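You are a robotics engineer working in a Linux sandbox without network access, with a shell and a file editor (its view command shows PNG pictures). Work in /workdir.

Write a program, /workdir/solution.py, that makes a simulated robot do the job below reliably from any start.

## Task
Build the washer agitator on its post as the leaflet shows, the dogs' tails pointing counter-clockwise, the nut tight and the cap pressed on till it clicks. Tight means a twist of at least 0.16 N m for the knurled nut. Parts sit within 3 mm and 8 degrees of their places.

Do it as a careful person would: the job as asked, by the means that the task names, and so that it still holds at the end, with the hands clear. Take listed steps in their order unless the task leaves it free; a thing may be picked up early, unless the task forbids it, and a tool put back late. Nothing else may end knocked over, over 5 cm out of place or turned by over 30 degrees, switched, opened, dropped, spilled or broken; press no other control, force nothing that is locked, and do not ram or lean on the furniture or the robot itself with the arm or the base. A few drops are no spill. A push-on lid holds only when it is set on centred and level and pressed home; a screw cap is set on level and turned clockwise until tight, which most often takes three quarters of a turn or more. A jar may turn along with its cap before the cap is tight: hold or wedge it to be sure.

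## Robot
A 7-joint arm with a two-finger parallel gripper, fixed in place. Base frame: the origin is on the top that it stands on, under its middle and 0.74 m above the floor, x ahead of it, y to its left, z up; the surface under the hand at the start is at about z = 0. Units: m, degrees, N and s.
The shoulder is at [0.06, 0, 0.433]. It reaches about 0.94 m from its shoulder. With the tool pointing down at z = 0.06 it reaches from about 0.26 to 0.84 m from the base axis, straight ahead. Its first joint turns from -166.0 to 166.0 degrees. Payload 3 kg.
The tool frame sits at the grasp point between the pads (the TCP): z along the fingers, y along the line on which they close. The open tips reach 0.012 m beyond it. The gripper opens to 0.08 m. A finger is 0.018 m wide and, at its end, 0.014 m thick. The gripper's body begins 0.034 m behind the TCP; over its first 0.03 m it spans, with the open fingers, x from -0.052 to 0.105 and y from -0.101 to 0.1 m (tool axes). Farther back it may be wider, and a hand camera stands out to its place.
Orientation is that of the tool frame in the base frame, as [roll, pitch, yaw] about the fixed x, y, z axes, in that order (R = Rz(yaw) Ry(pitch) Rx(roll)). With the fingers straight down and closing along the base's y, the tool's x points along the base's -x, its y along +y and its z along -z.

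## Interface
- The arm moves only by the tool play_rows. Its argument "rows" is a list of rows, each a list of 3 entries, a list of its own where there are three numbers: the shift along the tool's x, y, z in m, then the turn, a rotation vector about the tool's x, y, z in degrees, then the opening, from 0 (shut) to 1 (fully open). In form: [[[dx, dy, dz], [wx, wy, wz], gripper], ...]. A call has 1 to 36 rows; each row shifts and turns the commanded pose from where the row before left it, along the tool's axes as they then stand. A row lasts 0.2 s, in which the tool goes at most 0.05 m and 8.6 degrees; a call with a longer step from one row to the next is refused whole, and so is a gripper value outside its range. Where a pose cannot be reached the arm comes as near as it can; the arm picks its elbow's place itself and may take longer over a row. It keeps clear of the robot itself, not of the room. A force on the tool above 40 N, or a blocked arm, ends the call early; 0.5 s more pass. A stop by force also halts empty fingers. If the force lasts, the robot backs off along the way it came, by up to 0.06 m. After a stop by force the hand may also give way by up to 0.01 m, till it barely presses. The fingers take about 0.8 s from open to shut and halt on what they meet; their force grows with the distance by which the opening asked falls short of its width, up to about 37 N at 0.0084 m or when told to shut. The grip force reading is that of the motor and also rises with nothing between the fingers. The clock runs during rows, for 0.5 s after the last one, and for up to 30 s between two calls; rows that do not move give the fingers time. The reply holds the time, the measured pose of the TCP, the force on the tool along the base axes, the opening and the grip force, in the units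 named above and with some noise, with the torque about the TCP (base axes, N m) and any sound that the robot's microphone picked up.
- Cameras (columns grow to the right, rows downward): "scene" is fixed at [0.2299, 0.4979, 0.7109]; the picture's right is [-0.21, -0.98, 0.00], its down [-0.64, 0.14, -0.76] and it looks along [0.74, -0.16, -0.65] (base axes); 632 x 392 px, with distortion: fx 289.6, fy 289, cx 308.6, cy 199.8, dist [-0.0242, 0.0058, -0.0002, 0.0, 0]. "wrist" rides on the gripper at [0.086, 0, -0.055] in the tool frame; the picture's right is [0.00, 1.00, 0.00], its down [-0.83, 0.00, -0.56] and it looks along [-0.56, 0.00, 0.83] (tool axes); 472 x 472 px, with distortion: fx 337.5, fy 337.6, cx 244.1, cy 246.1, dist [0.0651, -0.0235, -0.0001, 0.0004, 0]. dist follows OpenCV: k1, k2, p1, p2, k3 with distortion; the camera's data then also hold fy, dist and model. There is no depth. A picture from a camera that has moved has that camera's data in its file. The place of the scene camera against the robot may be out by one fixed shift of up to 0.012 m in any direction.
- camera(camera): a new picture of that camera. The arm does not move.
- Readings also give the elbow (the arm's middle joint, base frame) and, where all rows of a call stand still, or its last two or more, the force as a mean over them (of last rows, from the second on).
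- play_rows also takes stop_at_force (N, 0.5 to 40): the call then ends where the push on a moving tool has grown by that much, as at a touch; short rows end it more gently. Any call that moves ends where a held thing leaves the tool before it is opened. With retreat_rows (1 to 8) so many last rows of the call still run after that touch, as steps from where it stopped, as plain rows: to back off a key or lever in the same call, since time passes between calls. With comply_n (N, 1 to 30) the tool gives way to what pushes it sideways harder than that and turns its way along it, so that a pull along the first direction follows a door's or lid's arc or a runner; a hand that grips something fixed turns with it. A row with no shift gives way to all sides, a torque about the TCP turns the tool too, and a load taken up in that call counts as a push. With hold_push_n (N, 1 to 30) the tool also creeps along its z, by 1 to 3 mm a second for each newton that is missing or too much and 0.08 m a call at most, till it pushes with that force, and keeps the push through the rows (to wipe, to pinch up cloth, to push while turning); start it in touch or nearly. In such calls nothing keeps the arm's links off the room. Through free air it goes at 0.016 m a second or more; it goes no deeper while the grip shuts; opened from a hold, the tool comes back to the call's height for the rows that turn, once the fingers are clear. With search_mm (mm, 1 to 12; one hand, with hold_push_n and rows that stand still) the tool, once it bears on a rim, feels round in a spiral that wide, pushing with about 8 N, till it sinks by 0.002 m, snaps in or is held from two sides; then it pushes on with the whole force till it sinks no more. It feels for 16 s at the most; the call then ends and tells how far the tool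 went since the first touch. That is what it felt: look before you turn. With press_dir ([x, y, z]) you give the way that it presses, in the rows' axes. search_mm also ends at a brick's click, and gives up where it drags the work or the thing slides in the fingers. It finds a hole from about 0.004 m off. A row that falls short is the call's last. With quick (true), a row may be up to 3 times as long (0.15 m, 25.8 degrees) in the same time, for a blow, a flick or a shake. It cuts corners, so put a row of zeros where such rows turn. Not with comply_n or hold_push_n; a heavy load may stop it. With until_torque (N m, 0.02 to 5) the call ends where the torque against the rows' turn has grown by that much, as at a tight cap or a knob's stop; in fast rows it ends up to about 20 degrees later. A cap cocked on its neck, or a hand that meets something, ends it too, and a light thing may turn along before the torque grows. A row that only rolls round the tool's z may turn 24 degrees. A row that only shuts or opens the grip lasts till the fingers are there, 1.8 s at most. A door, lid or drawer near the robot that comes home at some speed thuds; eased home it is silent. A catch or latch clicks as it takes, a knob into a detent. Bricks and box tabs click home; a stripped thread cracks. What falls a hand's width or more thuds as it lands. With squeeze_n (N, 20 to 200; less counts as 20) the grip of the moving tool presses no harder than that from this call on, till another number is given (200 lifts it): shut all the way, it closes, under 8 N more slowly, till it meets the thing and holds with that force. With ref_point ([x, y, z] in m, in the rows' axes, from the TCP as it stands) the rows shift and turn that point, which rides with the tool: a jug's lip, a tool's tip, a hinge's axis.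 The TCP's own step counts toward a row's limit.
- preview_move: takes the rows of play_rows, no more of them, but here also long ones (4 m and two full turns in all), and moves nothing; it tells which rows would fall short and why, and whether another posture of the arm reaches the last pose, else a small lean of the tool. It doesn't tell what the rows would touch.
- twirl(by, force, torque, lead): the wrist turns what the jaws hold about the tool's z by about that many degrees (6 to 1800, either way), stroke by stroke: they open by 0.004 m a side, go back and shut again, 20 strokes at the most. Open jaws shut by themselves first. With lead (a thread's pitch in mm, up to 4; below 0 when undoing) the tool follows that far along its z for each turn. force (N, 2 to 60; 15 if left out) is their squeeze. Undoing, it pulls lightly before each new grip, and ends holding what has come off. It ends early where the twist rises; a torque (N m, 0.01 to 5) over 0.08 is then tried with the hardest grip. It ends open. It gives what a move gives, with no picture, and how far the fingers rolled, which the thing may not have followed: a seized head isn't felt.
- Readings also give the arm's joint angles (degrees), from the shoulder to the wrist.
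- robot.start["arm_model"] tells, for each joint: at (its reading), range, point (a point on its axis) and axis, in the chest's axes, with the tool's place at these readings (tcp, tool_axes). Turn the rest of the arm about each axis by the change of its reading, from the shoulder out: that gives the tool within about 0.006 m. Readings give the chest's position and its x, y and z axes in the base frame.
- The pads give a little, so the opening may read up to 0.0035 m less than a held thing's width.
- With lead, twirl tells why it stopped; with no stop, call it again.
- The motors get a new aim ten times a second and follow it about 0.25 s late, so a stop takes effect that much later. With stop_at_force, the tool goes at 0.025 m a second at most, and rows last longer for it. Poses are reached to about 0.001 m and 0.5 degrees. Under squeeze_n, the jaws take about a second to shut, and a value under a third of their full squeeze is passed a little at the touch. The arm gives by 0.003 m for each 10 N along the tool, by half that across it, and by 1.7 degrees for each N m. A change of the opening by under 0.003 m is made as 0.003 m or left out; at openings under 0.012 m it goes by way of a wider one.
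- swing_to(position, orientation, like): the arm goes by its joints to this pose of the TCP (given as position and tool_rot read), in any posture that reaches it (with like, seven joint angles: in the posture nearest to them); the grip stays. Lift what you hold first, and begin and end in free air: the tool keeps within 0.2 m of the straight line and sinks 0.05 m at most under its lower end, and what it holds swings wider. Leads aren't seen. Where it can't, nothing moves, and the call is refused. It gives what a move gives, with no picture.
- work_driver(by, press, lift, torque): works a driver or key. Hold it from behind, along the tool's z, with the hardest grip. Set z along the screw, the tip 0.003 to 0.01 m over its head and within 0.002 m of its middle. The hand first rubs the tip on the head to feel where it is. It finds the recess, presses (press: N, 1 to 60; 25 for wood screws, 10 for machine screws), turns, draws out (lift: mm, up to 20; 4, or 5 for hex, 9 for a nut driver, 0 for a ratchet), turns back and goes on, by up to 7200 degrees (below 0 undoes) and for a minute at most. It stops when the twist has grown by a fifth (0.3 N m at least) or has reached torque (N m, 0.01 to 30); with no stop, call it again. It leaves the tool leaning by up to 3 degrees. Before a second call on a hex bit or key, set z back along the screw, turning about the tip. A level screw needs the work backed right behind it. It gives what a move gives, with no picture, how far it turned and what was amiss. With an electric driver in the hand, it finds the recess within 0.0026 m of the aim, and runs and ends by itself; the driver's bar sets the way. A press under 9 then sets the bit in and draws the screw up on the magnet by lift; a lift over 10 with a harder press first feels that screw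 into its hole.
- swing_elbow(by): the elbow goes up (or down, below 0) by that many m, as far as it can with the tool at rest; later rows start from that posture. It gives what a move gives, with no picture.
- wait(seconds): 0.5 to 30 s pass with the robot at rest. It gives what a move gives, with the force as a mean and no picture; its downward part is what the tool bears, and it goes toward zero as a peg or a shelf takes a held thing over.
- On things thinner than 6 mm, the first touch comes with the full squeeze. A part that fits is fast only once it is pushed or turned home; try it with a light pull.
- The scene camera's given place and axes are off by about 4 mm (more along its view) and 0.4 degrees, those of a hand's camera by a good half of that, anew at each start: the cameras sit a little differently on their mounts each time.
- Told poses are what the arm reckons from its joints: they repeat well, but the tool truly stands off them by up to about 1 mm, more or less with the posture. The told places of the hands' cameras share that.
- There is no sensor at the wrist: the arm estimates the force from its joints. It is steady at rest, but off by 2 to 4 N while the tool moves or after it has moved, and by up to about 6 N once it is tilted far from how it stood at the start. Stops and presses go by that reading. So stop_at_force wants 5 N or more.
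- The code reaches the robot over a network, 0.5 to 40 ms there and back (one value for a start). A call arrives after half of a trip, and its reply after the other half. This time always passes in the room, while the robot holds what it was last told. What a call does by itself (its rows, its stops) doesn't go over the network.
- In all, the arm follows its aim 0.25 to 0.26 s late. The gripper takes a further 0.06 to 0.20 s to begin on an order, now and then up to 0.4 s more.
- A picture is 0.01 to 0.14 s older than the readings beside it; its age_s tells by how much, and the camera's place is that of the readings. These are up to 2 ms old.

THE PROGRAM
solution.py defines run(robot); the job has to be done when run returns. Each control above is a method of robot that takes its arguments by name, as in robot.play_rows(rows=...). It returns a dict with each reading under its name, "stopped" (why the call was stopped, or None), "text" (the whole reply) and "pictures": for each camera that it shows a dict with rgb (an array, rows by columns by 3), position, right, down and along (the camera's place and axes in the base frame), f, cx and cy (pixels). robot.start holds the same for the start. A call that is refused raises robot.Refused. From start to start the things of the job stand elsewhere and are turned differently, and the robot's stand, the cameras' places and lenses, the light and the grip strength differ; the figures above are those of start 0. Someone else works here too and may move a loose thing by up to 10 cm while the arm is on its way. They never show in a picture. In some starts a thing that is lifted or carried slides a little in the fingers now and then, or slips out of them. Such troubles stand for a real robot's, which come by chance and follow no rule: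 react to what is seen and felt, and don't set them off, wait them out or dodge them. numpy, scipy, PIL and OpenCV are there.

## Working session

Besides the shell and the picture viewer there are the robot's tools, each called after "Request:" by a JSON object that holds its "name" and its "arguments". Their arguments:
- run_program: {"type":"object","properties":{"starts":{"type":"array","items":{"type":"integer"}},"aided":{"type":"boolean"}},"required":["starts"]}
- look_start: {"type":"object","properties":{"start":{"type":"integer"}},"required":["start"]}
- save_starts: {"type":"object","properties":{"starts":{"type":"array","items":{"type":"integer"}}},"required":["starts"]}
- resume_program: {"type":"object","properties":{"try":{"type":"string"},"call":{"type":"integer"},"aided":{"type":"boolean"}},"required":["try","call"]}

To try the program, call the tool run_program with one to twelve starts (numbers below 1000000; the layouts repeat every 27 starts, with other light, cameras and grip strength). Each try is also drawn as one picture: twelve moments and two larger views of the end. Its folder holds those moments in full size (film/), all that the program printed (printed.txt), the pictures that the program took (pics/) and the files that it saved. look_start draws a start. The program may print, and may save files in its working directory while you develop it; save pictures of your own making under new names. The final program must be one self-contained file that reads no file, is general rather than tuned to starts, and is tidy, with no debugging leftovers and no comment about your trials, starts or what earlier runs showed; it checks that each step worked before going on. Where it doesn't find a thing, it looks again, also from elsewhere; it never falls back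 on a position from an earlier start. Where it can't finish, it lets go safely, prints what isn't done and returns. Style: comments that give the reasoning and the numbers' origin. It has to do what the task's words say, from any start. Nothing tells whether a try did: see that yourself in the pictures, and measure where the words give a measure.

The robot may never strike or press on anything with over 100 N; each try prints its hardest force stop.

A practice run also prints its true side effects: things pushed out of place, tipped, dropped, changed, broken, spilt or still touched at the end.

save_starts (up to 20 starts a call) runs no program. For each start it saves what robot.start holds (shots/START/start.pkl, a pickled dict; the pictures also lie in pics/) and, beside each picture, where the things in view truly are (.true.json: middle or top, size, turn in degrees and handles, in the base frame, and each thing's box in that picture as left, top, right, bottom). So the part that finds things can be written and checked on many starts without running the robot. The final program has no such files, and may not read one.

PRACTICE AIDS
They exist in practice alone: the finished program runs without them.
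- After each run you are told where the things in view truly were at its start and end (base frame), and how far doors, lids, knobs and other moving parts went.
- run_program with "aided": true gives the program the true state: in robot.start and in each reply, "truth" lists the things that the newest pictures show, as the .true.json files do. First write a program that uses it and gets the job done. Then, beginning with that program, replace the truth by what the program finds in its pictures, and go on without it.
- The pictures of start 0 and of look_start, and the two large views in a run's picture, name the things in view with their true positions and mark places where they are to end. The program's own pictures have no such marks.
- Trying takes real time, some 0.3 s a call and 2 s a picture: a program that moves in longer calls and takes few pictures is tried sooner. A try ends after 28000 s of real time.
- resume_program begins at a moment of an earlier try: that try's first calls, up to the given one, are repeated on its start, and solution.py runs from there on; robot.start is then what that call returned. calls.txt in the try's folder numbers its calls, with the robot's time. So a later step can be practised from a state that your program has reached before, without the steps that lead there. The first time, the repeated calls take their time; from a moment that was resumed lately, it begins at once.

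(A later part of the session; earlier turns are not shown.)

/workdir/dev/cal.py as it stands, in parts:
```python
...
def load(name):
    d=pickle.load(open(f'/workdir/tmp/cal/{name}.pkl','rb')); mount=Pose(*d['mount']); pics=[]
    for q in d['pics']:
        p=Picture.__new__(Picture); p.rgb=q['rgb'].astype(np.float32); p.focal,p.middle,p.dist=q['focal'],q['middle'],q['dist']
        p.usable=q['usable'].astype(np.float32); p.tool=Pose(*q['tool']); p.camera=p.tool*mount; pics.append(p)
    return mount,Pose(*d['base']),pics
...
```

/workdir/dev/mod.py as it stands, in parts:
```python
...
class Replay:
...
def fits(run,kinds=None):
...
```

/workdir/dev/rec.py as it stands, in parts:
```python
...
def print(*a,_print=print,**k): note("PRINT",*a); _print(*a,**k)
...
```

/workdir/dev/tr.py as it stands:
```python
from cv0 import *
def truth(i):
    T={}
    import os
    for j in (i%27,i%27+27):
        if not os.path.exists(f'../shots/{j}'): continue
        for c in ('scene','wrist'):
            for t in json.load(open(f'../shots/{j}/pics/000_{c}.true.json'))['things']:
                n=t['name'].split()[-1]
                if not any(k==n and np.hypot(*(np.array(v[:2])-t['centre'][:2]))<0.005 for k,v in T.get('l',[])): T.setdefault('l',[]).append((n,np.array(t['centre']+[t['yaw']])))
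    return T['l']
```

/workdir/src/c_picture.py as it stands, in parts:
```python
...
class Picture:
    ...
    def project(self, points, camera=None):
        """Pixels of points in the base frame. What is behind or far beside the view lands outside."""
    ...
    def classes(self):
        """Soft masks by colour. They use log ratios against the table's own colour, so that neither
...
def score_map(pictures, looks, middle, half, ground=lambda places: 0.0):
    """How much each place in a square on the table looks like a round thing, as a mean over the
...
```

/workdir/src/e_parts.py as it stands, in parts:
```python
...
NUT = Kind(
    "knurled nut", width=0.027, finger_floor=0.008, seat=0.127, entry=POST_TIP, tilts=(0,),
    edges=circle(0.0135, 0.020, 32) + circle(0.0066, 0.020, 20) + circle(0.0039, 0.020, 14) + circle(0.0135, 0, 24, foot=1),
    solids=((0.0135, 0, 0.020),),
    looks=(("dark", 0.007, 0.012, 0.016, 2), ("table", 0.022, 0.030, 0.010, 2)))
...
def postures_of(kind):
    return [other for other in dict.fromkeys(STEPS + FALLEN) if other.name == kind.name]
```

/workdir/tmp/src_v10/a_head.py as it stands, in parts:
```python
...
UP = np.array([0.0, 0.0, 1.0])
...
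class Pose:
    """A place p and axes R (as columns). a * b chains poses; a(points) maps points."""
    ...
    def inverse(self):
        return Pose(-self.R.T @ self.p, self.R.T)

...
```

View /workdir/tmp/m.png

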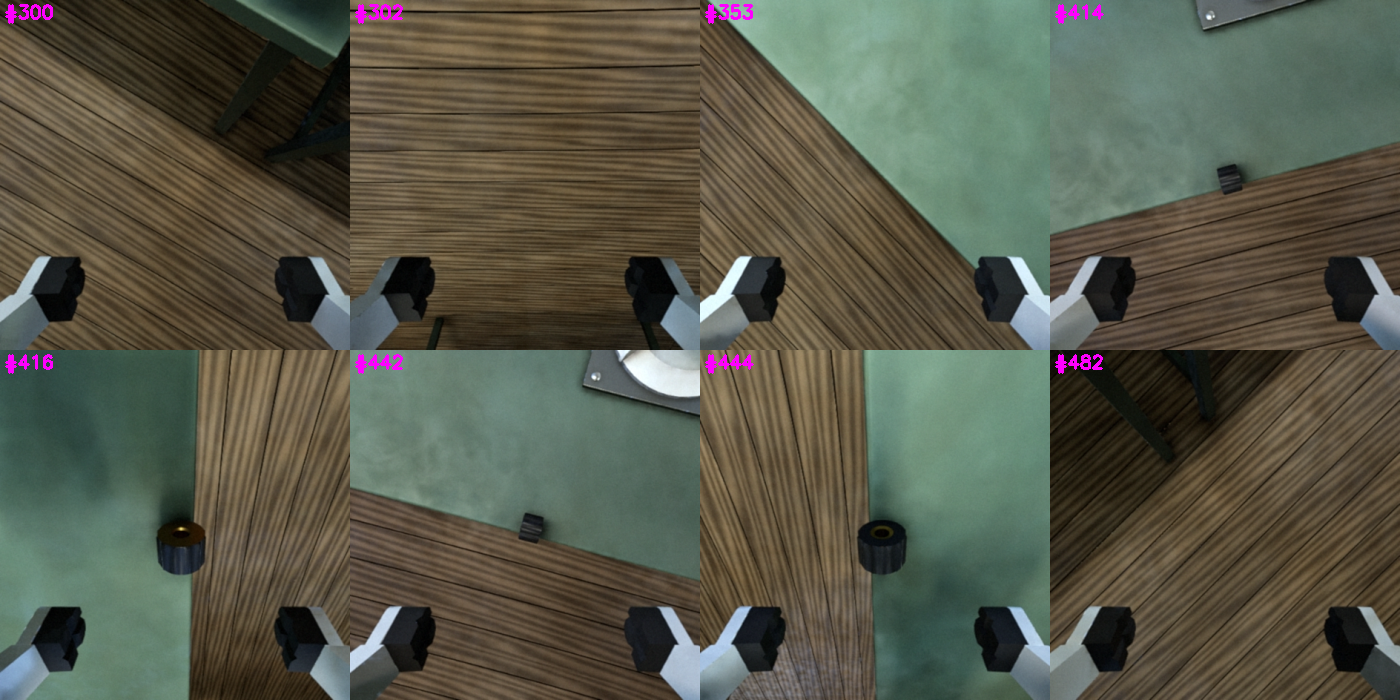

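```bash
cd /workdir/dev; n=$(grep -n "^install knurled" ../runs/049_start148/notes.txt | head -1 | cut -d: -f1); grep -n -A4 "^roll_over" ../runs/049_start148/notes.txt | cut -c1-120 | head -6;  cat > t68.py <<'E'
from mod import *
def pics(run):
    R=Replay(run); F=pickle.load(open(R.dir+'/fits.pkl','rb'))[-1]
    return R,R.pics(Pose(*F['tool']).inverse()*Pose(*F['camera']))
N,NS,ND=postures_of(NUT)
if __name__=='__main__':
  ims=[]
  for run,k0,c in (('049_start146',370,(0.709,0.182)),('049_start145',314,None),('049_start148',285,(0.588,0.222))):
    R,P=pics(run); P=[(k,p) for k,p in P if k>k0 and p.tool.p[2]>0.39][:6]
    T=[t for k,p in P for t in R.log[k][2]['truth'] if 'nut' in t['name']]; c=np.array(T[0]['centre'])*[1,1,0]
    print(run,[k for k,_ in P],c,[round(score_map([p for _,p in P],k.looks,c,0.01)[1].max(),2) for k in (N,ND)])
    for k,p in P:
        u=p.project(c+UP*0.01)
        if np.all((u>0)&(u<472)):
            ims.append(np.vstack([cv2.resize(cv2.getRectSubPix(x,(50,50),tuple(map(float,u))),(150,150),interpolation=cv2.INTER_NEAREST) for x in (p.rgb.astype(np.uint8),(np.dstack([p.classes['brass'],p.classes['table'],p.classes['dark']])*255).astype(np.uint8))]))
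  cv2.imwrite('/workdir/tmp/m.png',np.hstack(ims)[:,:,::-1])
E
python3 t68.py
```

```text
341:roll_over
342-put_down 
343-  #249 swing 0  t356.7 p[347.2 -142.0 219.8] F[1.4, 3.6, -3.0] o27.0 g40.9 [-26, 18, -1, 133, 2, 83, 1] 
344-  #250 swing 0  t361.8 p[599.1 220.2 219.2] F[-0.1, 0.7, -0.6] o27.0 g41.4 [17, 36, 3, 97, 7, 72, -164] 
345-  #251 swing 0  t363.0 p[599.6 220.2 58.1] F[0.5, 1.8, 1.6] o27.0 g41.2 [18, 54, 2, 92, 8, 59, -166] 
049_start146 [371, 373, 375, 377, 379, 381] [0.709 0.182 0.   ] [np.float64(0.17), np.float64(0.01)]
049_start145 [315, 317, 319, 321, 323, 325] [ 0.508 -0.476  0.   ] [np.float64(0.94), np.float64(0.9)]
049_start148 [288, 290, 292, 294, 296, 298] [0.588 0.222 0.   ] [np.float64(0.18), np.float64(0.01)]
```

View /workdir/tmp/m.png

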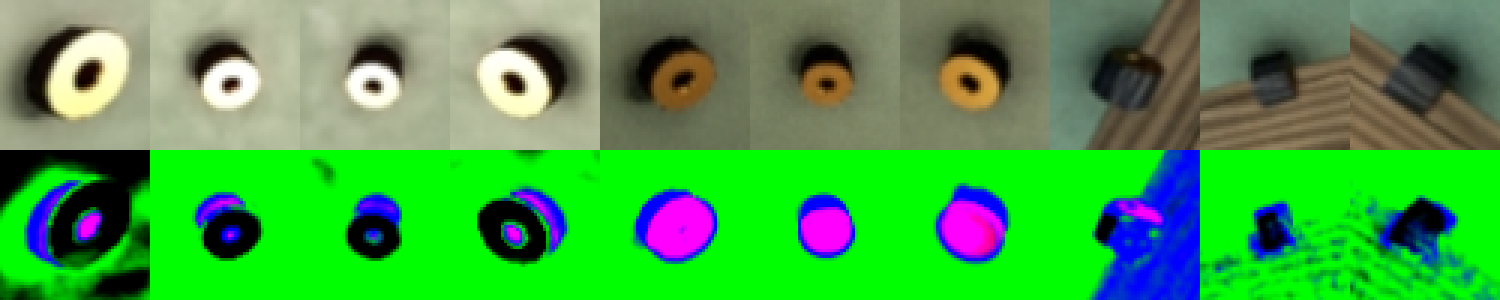

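```bash
cd /workdir; ls; wc -l src/*; ls dev; cat dev/build.sh
```

```text
__pycache__
dev
pics
runs
shots
solution.py
src
start0
tmp
  112 src/a_head.py
  336 src/b_arm.py
  144 src/c_picture.py
  195 src/d_fit.py
  173 src/e_parts.py
  322 src/f_bench.py
  555 src/g_job.py
 1837 total
build.sh
cal.py
cv0.py
drops.py
e1.py
e2.py
e3.py
e4.py
e40.py
e41.py
e42.py
e5.py
e50.py
e51.py
e52.py
e53.py
e6.py
e7.py
e8.py
e9.py
ed.py
edit1.py
edit2.py
ev.py
ev2.py
jj.py
lay.py
lib0.py
mod.py
ms.py
nr.sh
nt.sh
p1.py
rec.py
rp.py
sh.py
t1.py
t10.py
t11.py
t12.py
t13.py
t14.py
t15.py
t16.py
t17.py
t18.py
t19.py
t2.py
t20.py
t21.py
t22.py
t23.py
t24.py
t25.py
t26.py
t27.py
t28.py
t29.py
t3.py
t30.py
t31.py
t32.py
t33.py
t34.py
t35.py
t36.py
t37.py
t38.py
t39.py
t4.py
t40.py
t41.py
t42.py
t43.py
t44.py
t45.py
t46.py
t47.py
t48.py
t49.py
t5.py
t50.py
t51.py
t52.py
t53.py
t54.py
t55.py
t56.py
t6.py
t60.py
t61.py
t62.py
t63.py
t64.py
t65.py
t66.py
t67.py
t68.py
t7.py
t8.py
t9.py
th.py
tk.py
tr.py
ty.py
vf.py
x_cap.py
x_fall.py
x_nut.py
x_post.py
x_roll.py
#!/bin/bash
# usage: build.sh [extra files] -> solution.py
cd /workdir; cat src/[a-y]_*.py "$@" > solution.py; python3 -m py_compile solution.py && wc -l solution.py
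```

```bash
cd /workdir; cat src/a_head.py src/b_arm.py src/c_picture.py
```

```text
"""Builds the washer agitator on its post, in the order of the leaflet:
bearing ring, ratchet cam, four dogs, dog keeper, spiral auger, knurled nut, cap.

The hand camera finds the base and the parts. Each part is looked at again just before it is
gripped, is measured in the hand together with the place it goes to, is lowered under a force
guard and is looked at once more after the hand has let go.

Lengths are in metres and angles in radians, unless a name or a comment says otherwise.
"""
import itertools
from contextlib import suppress
from dataclasses import dataclass, replace
from functools import cached_property

import cv2
import numpy as np
from scipy.optimize import least_squares
from scipy.spatial import cKDTree
from scipy.spatial.transform import Rotation

UP = np.array([0.0, 0.0, 1.0])
DEG = np.pi / 180


class Trouble(Exception):
    """Something did not go as planned; the message says what."""


# ---------------------------------------------------------------------------------------------
# Geometry
# ---------------------------------------------------------------------------------------------

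def level(angle):
    """The level unit vector(s) at this angle from the base's x axis."""
    return np.stack([np.cos(angle), np.sin(angle), np.zeros_like(angle, dtype=float)], axis=-1)


def bearing(vector):
    return np.arctan2(vector[1], vector[0])


def wrap(angle, period=2 * np.pi):
    return (angle + period / 2) % period - period / 2


def turn(rotation_vector):
    return Rotation.from_rotvec(rotation_vector).as_matrix()


def turn_vector(matrix):
    return Rotation.from_matrix(matrix).as_rotvec()


def level_distance(a, b):
    return np.hypot(a[0] - b[0], a[1] - b[1])


def ramp(value, low, high):
    """0 at low, 1 at high, straight in between."""
    return np.clip((value - low) / (high - low), 0, 1)


@dataclass
class Pose:
    """A place p and axes R (as columns). a * b chains poses; a(points) maps points."""
    p: np.ndarray
    R: np.ndarray

    @staticmethod
    def upright(place, yaw=0.0):
        return Pose(np.array(place, float), turn(UP * yaw))

    def __mul__(self, other):
        return Pose(self.p + self.R @ other.p, self.R @ other.R)

    def __call__(self, points):
        return np.asarray(points, float) @ self.R.T + self.p

    def inverse(self):
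        return Pose(-self.R.T @ self.p, self.R.T)

    def shifted(self, by):
        return Pose(self.p + by, self.R)

    def raised(self, by):
        return self.shifted(UP * by)

    def at_height(self, z):
        return self.raised(z - self.p[2])

    @property
    def yaw(self):
        return bearing(self.R[:, 0])

    @property
    def lean(self):
        """The angle between the pose's z axis and the vertical."""
        return np.arccos(np.clip(self.R[2, 2], -1, 1))


def hand_axes(heading, tilt):
    """Tool axes with the fingers closing level. The camera's side of the hand faces `heading`;
    `tilt` leans the hand away from that side, which lifts the camera over the work."""
    ahead = level(heading)
    x = np.cos(tilt) * ahead + np.sin(tilt) * UP
    z = np.sin(tilt) * ahead - np.cos(tilt) * UP
    return np.column_stack([x, np.cross(z, x), z])


def heading_and_tilt(axes):
    return bearing(np.cross(UP, axes[:, 1])), np.arcsin(np.clip(axes[2, 0], -1, 1))


# ---------------------------------------------------------------------------------------------
# The arm: its joints, the room that it needs, and its moves
# ---------------------------------------------------------------------------------------------

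FULL_OPENING = 0.08
UNSEEN_HEIGHT = 0.29  # until the table has been seen, the hand stays over its tallest thing, the leaflet
STAND = np.array([(-0.20, -0.145), (0.155, 0.215)])  # two corners of the robot's own plate, as the hand camera shows it


class Kinematics:
    """The arm's model from robot.start, for many postures at once."""

    def __init__(self, start):
        model, chest = start["arm_model"], np.array(start["chest position"], float)
        self.at = np.radians(model["at"])
        self.low, self.high = np.radians(model["range"]).T
        self.points = np.array(model["point"]) + chest
        self.axes = np.array(model["axis"]) / np.linalg.norm(model["axis"], axis=1)[:, None]
        self.tool = Pose(np.array(model["tcp"]) + chest, turn(turn_vector(np.transpose(model["tool_axes"]))))
        self.shoulder = self.points[0]

    def forward(self, joints):
        """The TCP's places and axes, and each joint's point and axis."""
        R, p = np.tile(np.eye(3), (len(joints), 1, 1)), np.zeros((len(joints), 3))
        points, axes = [], []
        for point, axis, angle in zip(self.points, self.axes, (joints - self.at).T):
            points.append(p + R @ point)
            axes.append(R @ axis)
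            R = R @ turn(angle[:, None] * axis)
            p = points[-1] - R @ point
        return p + R @ self.tool.p, R @ self.tool.R, np.stack(points, 1), np.stack(axes, 1)

    def stand_off(self, joints, offsets):
        """What takes a told pose to the true one, if the joints truly stand at these offsets from their readings."""
        read, true = (Pose(p, R) for p, R in zip(*self.forward(np.array([joints, joints + offsets]))[:2]))
        return true * read.inverse()

    def azimuth(self, place):
        return bearing(place - self.shoulder)

    def radius(self, place):
        return level_distance(place, self.shoulder)

    def solve(self, poses, seeds):
        """The posture nearest to each seed that reaches each pose, and its ease: 1 where it is far
        from the joints' limits and from losing a direction of motion, 0 where there is none."""
        places, axes = np.array([pose.p for pose in poses]), np.array([pose.R for pose in poses])
        joints = np.array(seeds, float)
        freedom = np.array([1, 1, 0.15, 1, 1, 1, 1])  # the third joint swings the elbow down: spare it
        for _ in range(30):
            p, R, points, directions = self.forward(joints)
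            # 0.3 m for each radian makes turns and shifts comparable.
            error = np.hstack([places - p, 0.3 * turn_vector(axes @ R.transpose(0, 2, 1))])
            slopes = np.concatenate([np.cross(directions, p[:, None] - points), 0.3 * directions], 2)
            spared = slopes * freedom[:, None]
            step = freedom * (spared @ np.linalg.solve(spared.transpose(0, 2, 1) @ spared + 2e-5 * np.eye(6),
                                                       error[..., None]))[..., 0]
            step *= np.minimum(1, 0.4 / np.maximum(np.abs(step).max(axis=1, keepdims=True), 1e-9))
            joints = np.clip(joints + step, self.low, self.high)
        slack = np.minimum(joints - self.low, self.high - joints).min(axis=1)
        weakest = np.linalg.svd(slopes, compute_uv=False)[:, -1]
        ease = np.minimum(ramp(slack, 1 * DEG, 15 * DEG), ramp(weakest, 0.015, 0.06))
        return joints, ease * (np.linalg.norm(error, axis=1) < 3e-4)

    def seeds(self, pose):
        """Rough elbow-up postures for a pose: the forearm unrolled, and rolled either way."""
        azimuth, middle = self.azimuth(pose.p), (self.low[6] + self.high[6]) / 2
        # The last joint stands at 0 with the camera toward the robot; a rolled forearm takes a share of its turn.
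        roll = azimuth + np.pi - heading_and_tilt(pose.R)[0]
        return [[azimuth, 25 * DEG, 0, 110 * DEG, forearm, 35 * DEG, middle + wrap(roll - 0.9 * forearm - middle)]
                for forearm in (0, 80 * DEG, -80 * DEG)]


def hand_boxes(opening):
    """The hand as boxes (pose in the tool frame, half sizes), from its given spans and from side views."""
    def box(middle, half, pitch=0.0):
        return Pose(np.array(middle), turn([0, pitch * DEG, 0])), np.array(half)

    boxes = [box((0.006, 0, -0.067), (0.019, 0.102, 0.033), -10),  # body, which thickens toward the wrist
             box((-0.006, 0, -0.067), (0.019, 0.102, 0.033), 10),
             box((0, 0, -0.120), (0.042, 0.042, 0.035)),  # flange
             box((0, 0, -0.130), (0.036, 0.100, 0.030)),  # the handle on one side of it and the plug on the other
             box((-0.041, 0, -0.062), (0.012, 0.018, 0.020)),  # block on the side without the camera
             box((0.089, 0, -0.064), (0.016, 0.016, 0.012), -34),  # camera
             box((0.050, 0, -0.085), (0.030, 0.006, 0.006), -22)]  # its bracket
    for side in (-1, 1):  # the fingers come last
        boxes += [box((0, side * (opening / 2 + 0.007), 0.001), (0.009, 0.007, 0.011)),
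                  box((0, side * (opening / 2 + 0.017), -0.022), (0.011, 0.011, 0.012))]
    return boxes


BOX_CORNERS = np.array([(x, y, z) for x in (-1, 1) for y in (-1, 1) for z in (-1, 1)])


def cylinder_points(radius, low, high, spacing=0.008):
    """Points on the wall and the top of an upright cylinder."""
    rings = [(radius, z) for z in np.linspace(low, high, 2 + int((high - low) / spacing))]
    rings += [(r, high) for r in np.arange(0, radius, spacing * 1.5)]
    return np.vstack([level(np.linspace(0, 2 * np.pi, 4 + int(2 * np.pi * r / spacing), endpoint=False)) * r + UP * z
                      for r, z in rings])


def sheet_points(corner, side_a, side_b, spacing):
    a, b = (np.linspace(0, 1, 2 + int(np.linalg.norm(side) / spacing))[:, None] * side for side in (side_a, side_b))
    return (np.asarray(corner) + a[:, None] + b[None]).reshape(-1, 3)


def distance_to_line(points, a, b):
    """How near the points come to the stretch from a to b."""
    share = np.clip((points - a) @ (b - a) / np.sum((b - a) ** 2), 0, 1)
    return np.linalg.norm(points - a - share[:, None] * (b - a), axis=1).min()


class Room:
    """What the arm must keep clear of: named clouds of points, a floor, and walls."""

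    def __init__(self, kinematics):
        self.kinematics = kinematics
        self.floor = UNSEEN_HEIGHT
        self.walls = []  # for each a point on it, its normal toward the robot, and its height
        size = np.diag([*(STAND[1] - STAND[0]), 0])
        plate = [sheet_points((*STAND[0], z), size[0], size[1], 0.018) for z in (0.07, 0.10)]
        self.clouds = {"stand": np.vstack(plate + [cylinder_points(0.08, 0.10, 0.40, 0.03) + kinematics.shoulder * [1, 1, 0]])}

    def points(self, skip=()):
        return np.vstack([cloud for name, cloud in self.clouds.items() if name not in skip])

    def clearance(self, poses, joints, opening, skip=(), load=()):
        """For each pose, the least distance of the hand, the forearm and the load from anything.
        The load is a list of cylinders in the tool frame. It and the fingers may come down to the floor."""
        points = self.points(skip)
        boxes = hand_boxes(opening)
        corners = np.vstack([frame(BOX_CORNERS * half) for frame, half in boxes[:-4]])
        result = []
        for pose, link, axis in zip(poses, *self.kinematics.forward(np.asarray(joints))[2:]):
            near = pose.inverse()(points[np.linalg.norm(points - pose([0, 0, -0.05]), axis=1) < 0.2])
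            gaps = [0.1, pose(corners)[:, 2].min() - self.floor]
            for frame, half in boxes:
                gaps.append(np.linalg.norm(np.maximum(np.abs(frame.inverse()(near)) - half, 0), axis=1).min(initial=1))
            for frame, radius, low, high in load:
                x, y, z = frame.inverse()(near).T
                gaps.append(np.hypot(np.maximum(np.hypot(x, y) - radius, 0), z - np.clip(z, low, high)).min(initial=1))
            # The wrist and the forearm as capsules, with the links' radii. The forearm holds the wrist from one side.
            back, wrist, elbow, fork = pose([0, 0, -0.24]), link[5], link[3], link[5] + 0.08 * axis[5]
            for a, b, radius in ((pose([0, 0, -0.16]), back, 0.052), (link[6], wrist, 0.06), (wrist, elbow, 0.065),
                                 (fork, fork - 0.15 * axis[4], 0.052)):
                gaps += [distance_to_line(points, a, b) - radius, min(a[2], b[2]) - radius - self.floor]
            for point, normal, height in self.walls:
                for ends, radius in ((pose(corners), 0.0), (np.array([back, wrist, elbow, fork]), 0.07)):
                    gaps.append(np.maximum((ends - point) @ normal, ends[:, 2] - height).min() - radius)
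            result.append(min(gaps))
        return np.array(result)


def between(a, b, step, angle=7 * DEG):
    """Poses from just after a up to b, at most `step` and `angle` apart."""
    swing = turn_vector(b.R @ a.R.T)
    count = int(np.ceil(max(np.linalg.norm(b.p - a.p) / step, np.linalg.norm(swing) / angle, 1e-6)))
    return [Pose(a.p + (b.p - a.p) * k / count, turn(swing * k / count) @ a.R) for k in range(1, count + 1)]


@dataclass
class Approach:
    """Poses that the hand goes through in straight lines, from a free one in to the work."""
    poses: list
    cost: float = 0.0
    joints: np.ndarray = None  # the posture at the first pose, once it is planned
    label: object = None


class Arm:
    """The robot with its last readings. Rows count from the commanded pose, so that is kept as `aim`."""

    def __init__(self, robot):
        self.robot = robot
        self.kinematics = Kinematics(robot.start)
        self.room = Room(self.kinematics)
        self.sounds = ""  # all that has been heard since this was last emptied
        self.joint_offsets = np.zeros(7)  # found by Bench.calibrate
        self.read(robot.start)
        self.aim = self.pose
        self.asked_opening = FULL_OPENING
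        self.load = ()
        self.variety = 0.0  # chance costs up to this size make a retry take another way
        self.chance = np.random.default_rng(0)
        self.hub = None  # a high pose and its posture from which the whole table can be reached
        self.mount = self.pose.inverse() * Picture(robot.start["pictures"]["wrist"]).camera

    def read(self, reply):
        self.reply = reply
        self.joints = np.radians(reply["joint angles"])
        told = Pose(np.array(reply["position"], float), Rotation.from_euler("xyz", reply["tool_rot"], degrees=True).as_matrix())
        self.pose = self.kinematics.stand_off(self.joints, self.joint_offsets) * told
        self.opening, self.grip_force = reply["opening"], reply["grasp_force"]
        self.sounds += reply.get("heard", "")

    def call(self, control, **arguments):
        """Uses one of the robot's controls. Gives the reason for a stop, or None."""
        try:
            self.read(getattr(self.robot, control)(**arguments))
        except self.robot.Refused as refusal:
            self.aim = self.pose
            raise Trouble(f"{control} was refused ({refusal})") from refusal
        return self.reply["stopped"]

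    def look(self):
        return Picture(self.robot.camera(camera="wrist")["pictures"]["wrist"], self)

    def play(self, poses, **options):
        """One row for each pose. Gives the reason for a stop, or None."""
        for first in range(0, len(poses), 36):
            rows = []
            for pose in poses[first:first + 36]:
                step = self.aim.inverse() * pose
                rows.append([step.p.tolist(), np.degrees(turn_vector(step.R)).tolist(), self.asked_opening / FULL_OPENING])
                self.aim = pose
            stopped = self.call("play_rows", rows=rows, **options)
            if stopped or "hold_push_n" in options:
                self.aim = self.pose
            if stopped:
                return stopped
        return None

    def move(self, *goals, step=0.02, **options):
        """Straight moves through free air, ending at rest."""
        poses = [self.aim]
        for goal in goals:
            poses += between(poses[-1], goal, step)
        self.check_arrival(self.play(poses[1:] + poses[-1:] * 2, **options))

    def check_arrival(self, stopped):
        off = self.aim.inverse() * self.pose
        miss, twist = np.linalg.norm(off.p), np.linalg.norm(turn_vector(off.R))
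        if stopped or miss > 0.0015 or twist > 1 * DEG:  # more than the arm's own scatter: the aim has been lost
            self.aim = self.pose
        if stopped or miss > 0.005 or twist > 3 * DEG:
            raise Trouble(f"a move was cut short ({stopped or 'out of reach'})")

    def set_opening(self, opening, **options):
        self.asked_opening = opening
        self.play([self.aim], **options)

    def swing(self, goal, joints, halvings=3):
        """Goes by the joints. swing_to refuses some long ways; their halves it takes."""
        way = np.linspace(self.joints, joints, 9)
        places, axes = self.kinematics.forward(way)[:2]
        told = self.kinematics.stand_off(joints, self.joint_offsets).inverse() * goal
        try:
            stopped = self.call("swing_to", position=told.p.tolist(), like=np.degrees(joints).tolist(),
                                orientation=Rotation.from_matrix(told.R).as_euler("xyz", degrees=True).tolist())
        except Trouble:
            if not halvings:
                raise
            self.swing(Pose(places[4], axes[4]), way[4], halvings - 1)
            self.swing(goal, joints, halvings - 1)
        else:
            self.aim = goal
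            self.check_arrival(stopped)

    def choose(self, approaches, opening, skip=()):
        """The approach that is easiest for the arm and clearest of other things, or None."""
        kin = self.kinematics
        tries = [(approach, seed) for approach in approaches for seed in kin.seeds(approach.poses[0])]
        if not tries:
            return None
        postures, ease = [[seed for _, seed in tries]], 1.0
        for stage in range(len(approaches[0].poses)):
            joints, stage_ease = kin.solve([approach.poses[stage] for approach, _ in tries], postures[-1])
            if stage:  # a posture that changes much on the short way in is near a flip of the wrist
                stage_ease = stage_ease * ramp(-np.abs(joints - postures[-1]).max(axis=1), -50 * DEG, -25 * DEG)
            postures.append(joints)
            ease = np.minimum(ease, stage_ease)
        postures = np.stack(postures[1:], axis=1)
        first = postures[:, 0]
        costs = (np.array([approach.cost for approach, _ in tries]) + 3 * (1 - ease) + 0.3 * first[:, 4] ** 2
                 + 3 * np.abs(first[:, 2]) + 0.1 * np.abs(first - self.joints).max(axis=1)
                 + self.variety * self.chance.random(len(tries)))
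        best = None
        for k in np.argsort(costs):
            if best is not None and costs[k] > best.cost:
                break
            if ease[k] <= 0:
                continue
            approach = tries[k][0]
            poses, joints = approach.poses[:1], [first[k]]
            for stage, goal in enumerate(approach.poses[1:]):
                leg = between(poses[-1], goal, 0.02)
                poses = poses + leg
                joints += list(np.linspace(*postures[k, stage:stage + 2], len(leg) + 1)[1:])
            gap = self.room.clearance(poses, joints, opening, skip).min()
            cost = costs[k] + 3 * ramp(-gap, -0.012, -0.003)
            if gap > 0.003 and (best is None or cost < best.cost):
                best = Approach(approach.poses, cost, first[k], approach.label)
        return best

    def is_clear(self, pose):
        """Whether a pose near the present one can be reached and is clear of all things."""
        joints, ease = self.kinematics.solve([pose], [self.joints])
        return ease[0] > 0 and self.room.clearance([pose], joints, self.asked_opening)[0] > 0.002

    def least_gap(self, first, last):
        """How near the arm and its load come to anything between two postures."""
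        joints = np.linspace(first, last, 2 + int(np.abs(last - first).max() / (2 * DEG)))
        poses = [Pose(p, R) for p, R in zip(*self.kinematics.forward(joints)[:2])]
        lowest = [pose.p[2] - 0.015 for pose in poses]
        lowest += [(pose * frame).p[2] - radius * np.sin((pose * frame).lean) for pose in poses for frame, radius, _, _ in self.load[:1]]
        gaps = self.room.clearance(poses, joints, max(self.opening, self.asked_opening), load=self.load)
        return min(gaps.min(), min(lowest) - self.room.floor)

    def route(self, goal, goal_joints):
        """Up, across and down: the lowest such way that is clear, as a list of (pose, posture); or None."""
        start = self.aim
        lowest = min(start.p[2], goal.p[2])
        for height in [lowest] + [z for z in (0.10, 0.14, 0.18, 0.22, 0.27, 0.33, 0.42) if z > lowest]:
            a, b = (pose.at_height(max(height, pose.p[2])) for pose in (start, goal))
            (first, last), ease = self.kinematics.solve([a, b], [self.joints, goal_joints])
            rises, sinks = start.p[2] < height, goal.p[2] < height
            if (rises and ease[0] <= 0) or (sinks and ease[1] <= 0):
                continue
            # The short legs begin or end near the work; the long one is known only as well as the arm's model.
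            legs = ((first, last, 0.018), (self.joints, first, 0.002), (last, goal_joints, 0.002))
            if all(self.least_gap(p, q) > margin for p, q, margin in legs):
                return [(a, first)] * int(rises) + [(b, last)] + [(goal, goal_joints)] * int(sinks)
        return None

    def travel(self, approach):
        """Goes to the first pose of a planned approach; by way of the hub if there is no direct way."""
        goal = (approach.poses[0], approach.joints)
        direct = self.route(*goal)
        for stop in [goal] if direct or self.hub is None else [self.hub, goal]:
            way = direct or self.route(*stop)
            if way is None:
                raise Trouble("there is no clear way for the arm")
            for pose, joints in way:
                self.swing(pose, joints)

# ---------------------------------------------------------------------------------------------
# Pictures, and the coarse search for things on the table
# ---------------------------------------------------------------------------------------------

class Picture:
    """One picture with its lens and its camera's pose (x right, y down, z along the view). The hand
    camera's told pose lies up to 1 mm off what the tool's reading gives, so it is taken from the arm."""

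    def __init__(self, data, arm=None):
        self.rgb = np.asarray(data["rgb"], np.float32)
        self.focal = np.array([data["f"], data.get("fy", data["f"])], float)
        self.middle = np.array([data["cx"], data["cy"]], float)
        self.dist = np.array(data.get("dist", np.zeros(5)), float)
        axes = turn(turn_vector(np.column_stack([data["right"], data["down"], data["along"]])))
        self.camera = Pose(np.array(data["position"], float), axes)
        self.usable = np.ones(self.rgb.shape[:2], np.float32)
        if arm:
            self.joints, self.tool, self.camera = arm.joints, arm.pose, arm.pose * arm.mount
            self.hide_fingers(arm.opening)

    def project(self, points, camera=None):
        """Pixels of points in the base frame. What is behind or far beside the view lands outside."""
        camera = camera or self.camera
        seen = (points - camera.p) @ camera.R
        depth = np.maximum(seen[..., 2], 1e-6)
        x, y = np.clip(seen[..., 0] / depth, -1.5, 1.5), np.clip(seen[..., 1] / depth, -1.5, 1.5)
        k1, k2, p1, p2, k3 = self.dist
        r2 = x * x + y * y
        scale = 1 + r2 * (k1 + r2 * (k2 + r2 * k3))
        u = x * scale + 2 * p1 * x * y + p2 * (r2 + 2 * x * x)
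        v = y * scale + p1 * (r2 + 2 * y * y) + 2 * p2 * x * y
        return np.stack([u, v], axis=-1) * self.focal + self.middle

    def sample(self, image, points):
        """The values of a picture-sized image at a 2-D array of points; 0 outside the picture."""
        pixels = self.project(points).astype(np.float32)
        return cv2.remap(image, pixels[..., 0], pixels[..., 1], cv2.INTER_LINEAR)

    def hide(self, corners, margin=2):
        """Marks the outline of a convex body as unusable."""
        hull = cv2.convexHull(np.round(self.project(corners)).astype(np.int32))
        cv2.fillConvexPoly(self.usable, hull, 0)
        cv2.polylines(self.usable, [hull], True, 0, 2 * margin + 1)

    def hide_fingers(self, opening):
        for side in (-1, 1):
            for block in FINGER_BLOCKS:
                corners = [(x, side * (opening / 2 + y), z)
                           for half, inner, outer, z in block for x in (-half, half) for y in (inner, outer)]
                self.hide(self.tool(corners))

    @cached_property
    def gradients(self):
        """The change of the colours per pixel, rightward and downward, as a share of the brightness
        round about, so that edges in the shade count as much as those in the light."""
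        image, around = (cv2.GaussianBlur(self.rgb, (0, 0), blur) for blur in (0.7, 3))
        return [1.7 * cv2.Scharr(image, -1, *axis, scale=1 / 32) / (around + 25) for axis in ((1, 0), (0, 1))]

    @cached_property
    def classes(self):
        """Soft masks by colour. They use log ratios against the table's own colour, so that neither
        shade nor the camera's warm or cool cast changes them much."""
        red, green, blue = cv2.split(np.log(cv2.GaussianBlur(self.rgb, (0, 0), 0.7) + 8))
        greenness, warmth, light = green - (red + blue) / 2, red - blue, (red + green + blue) / 3
        # The table's greenness is about 0.13; grey, white and blue parts stay under 0.05.
        likely = (greenness > 0.07) & (greenness < 0.25) & (warmth > -0.05) & (warmth < 0.5) & (light > 3.5)
        if likely.sum() < 500:
            likely[:] = True
        greener, warmer, lighter = (value - np.median(value[likely]) for value in (greenness, warmth, light))
        is_green = ramp(greenness, 0.035, 0.075)
        is_blue = ramp(-warmer, 0.15, 0.3) * ramp(blue - green, -0.08, 0.0)
        is_yellow = ramp(warmer, 0.15, 0.35) * ramp(greenness, 0.08, 0.14) * ramp(lighter, -0.6, -0.3)
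        # The cream keeper is nearly as green as the table, but lighter by 0.35 or more.
        is_cream = ramp(lighter / 0.45 - greener / 0.10, 0.9, 1.2) * ramp(lighter, 0.15, 0.3)
        is_floor = ramp(warmer, 0.25, 0.45)  # the wooden floor beyond the table's edge
        is_table = is_green * (1 - is_blue) * (1 - is_yellow) * (1 - is_cream) * (1 - is_floor)
        other = (1 - is_table) * (1 - is_blue)
        black = ramp(-lighter, 0.9, 1.4)
        classes = {
            "table": is_table * (1 - black), "blue": is_blue, "yellow": is_yellow, "brass": ramp(warmer, 0.5, 0.9),
            "white": other * ramp(lighter, 0.0, 0.25),
            "dark": np.maximum(other * ramp(-lighter, -0.25, 0.0), black * (1 - is_blue)),
        }
        classes["not blue"] = 1 - is_blue
        classes["not white"] = 1 - classes["white"]
        classes["not table"] = 1 - classes["table"]
        return classes


# A finger as two blocks, each given by two sections (half width in x, inner and outer y from the
# pad's face, z), in the tool frame: the padded tip, and the shank that slants out to the body.
FINGER_BLOCKS = (((0.0095, 0.0, 0.015, 0.0125), (0.0095, 0.0, 0.015, -0.010)),
                 ((0.0095, 0.006, 0.017, -0.006), (0.011, 0.010, 0.028, -0.034)))


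def table_grid(middle, half, cell):
    steps = np.arange(-round(half / cell), round(half / cell) + 1) * cell
    return np.dstack([*np.meshgrid(middle[0] + steps, middle[1] + steps), np.zeros((len(steps),) * 2)])


def score_map(pictures, looks, middle, half, ground=lambda places: 0.0):
    """How much each place in a square on the table looks like a round thing, as a mean over the
    pictures that show it. `looks` lists rings about the thing's axis (colour class, inner radius,
    outer radius, height, weight); the score is the product of their shares, each to its weight.
    `ground` gives the height of what a thing would lie on; where that is raised, it counts as table."""
    reach = max(outer for _, _, outer, _, _ in looks)
    cell = max(0.002, reach / 20)
    places, border = table_grid(middle, half + reach, cell), slice(round(reach / cell), -round(reach / cell))
    places[..., 2] = ground(places)
    total, weight = np.zeros(places.shape[:2]), np.zeros(places.shape[:2])
    for picture in pictures:
        score, shown = 1.0, 1.0
        for name, inner, outer, height, power in looks:
            size = np.arange(-np.ceil(outer / cell), np.ceil(outer / cell) + 1) * cell
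            radius = np.hypot(*np.meshgrid(size, size))
            kernel = ((radius >= inner) & (radius <= outer)).astype(np.float32)
            layers = picture.sample(np.dstack([picture.usable, picture.usable * picture.classes[name]]), places + UP * height)
            if name == "table":
                layers[places[..., 2] > 0.003] = 1
            usable, matching = cv2.split(cv2.filter2D(layers, -1, kernel / kernel.sum(), borderType=cv2.BORDER_CONSTANT))
            score = score * np.clip(matching / np.maximum(usable, 1e-3), 0, 1) ** power
            shown = shown * ramp(usable, 0.5, 0.9)
        # Near and steep views count most.
        offset = picture.camera.p - places
        quality = shown * (offset[..., 2] / np.sum(offset ** 2, axis=-1)) ** 2
        total += quality * score
        weight += quality
    return places[border, border], (total / (weight + 0.05))[border, border]


def best_places(places, score, count, apart):
    """Up to `count` (score, place) peaks that lie at least `apart` from each other."""
    score, peaks = score.copy(), []
    for _ in range(count):
        best = np.unravel_index(np.argmax(score), score.shape)
        distance = np.linalg.norm(places - places[best], axis=-1)
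        top = (distance < apart / 2) * np.maximum(score - 0.8 * score[best], 0)
        if top.sum() <= 0:
            break
        peaks.append((float(score[best]), np.tensordot(top, places, 2) / top.sum()))
        score[distance < apart] = 0
    return peaks
```

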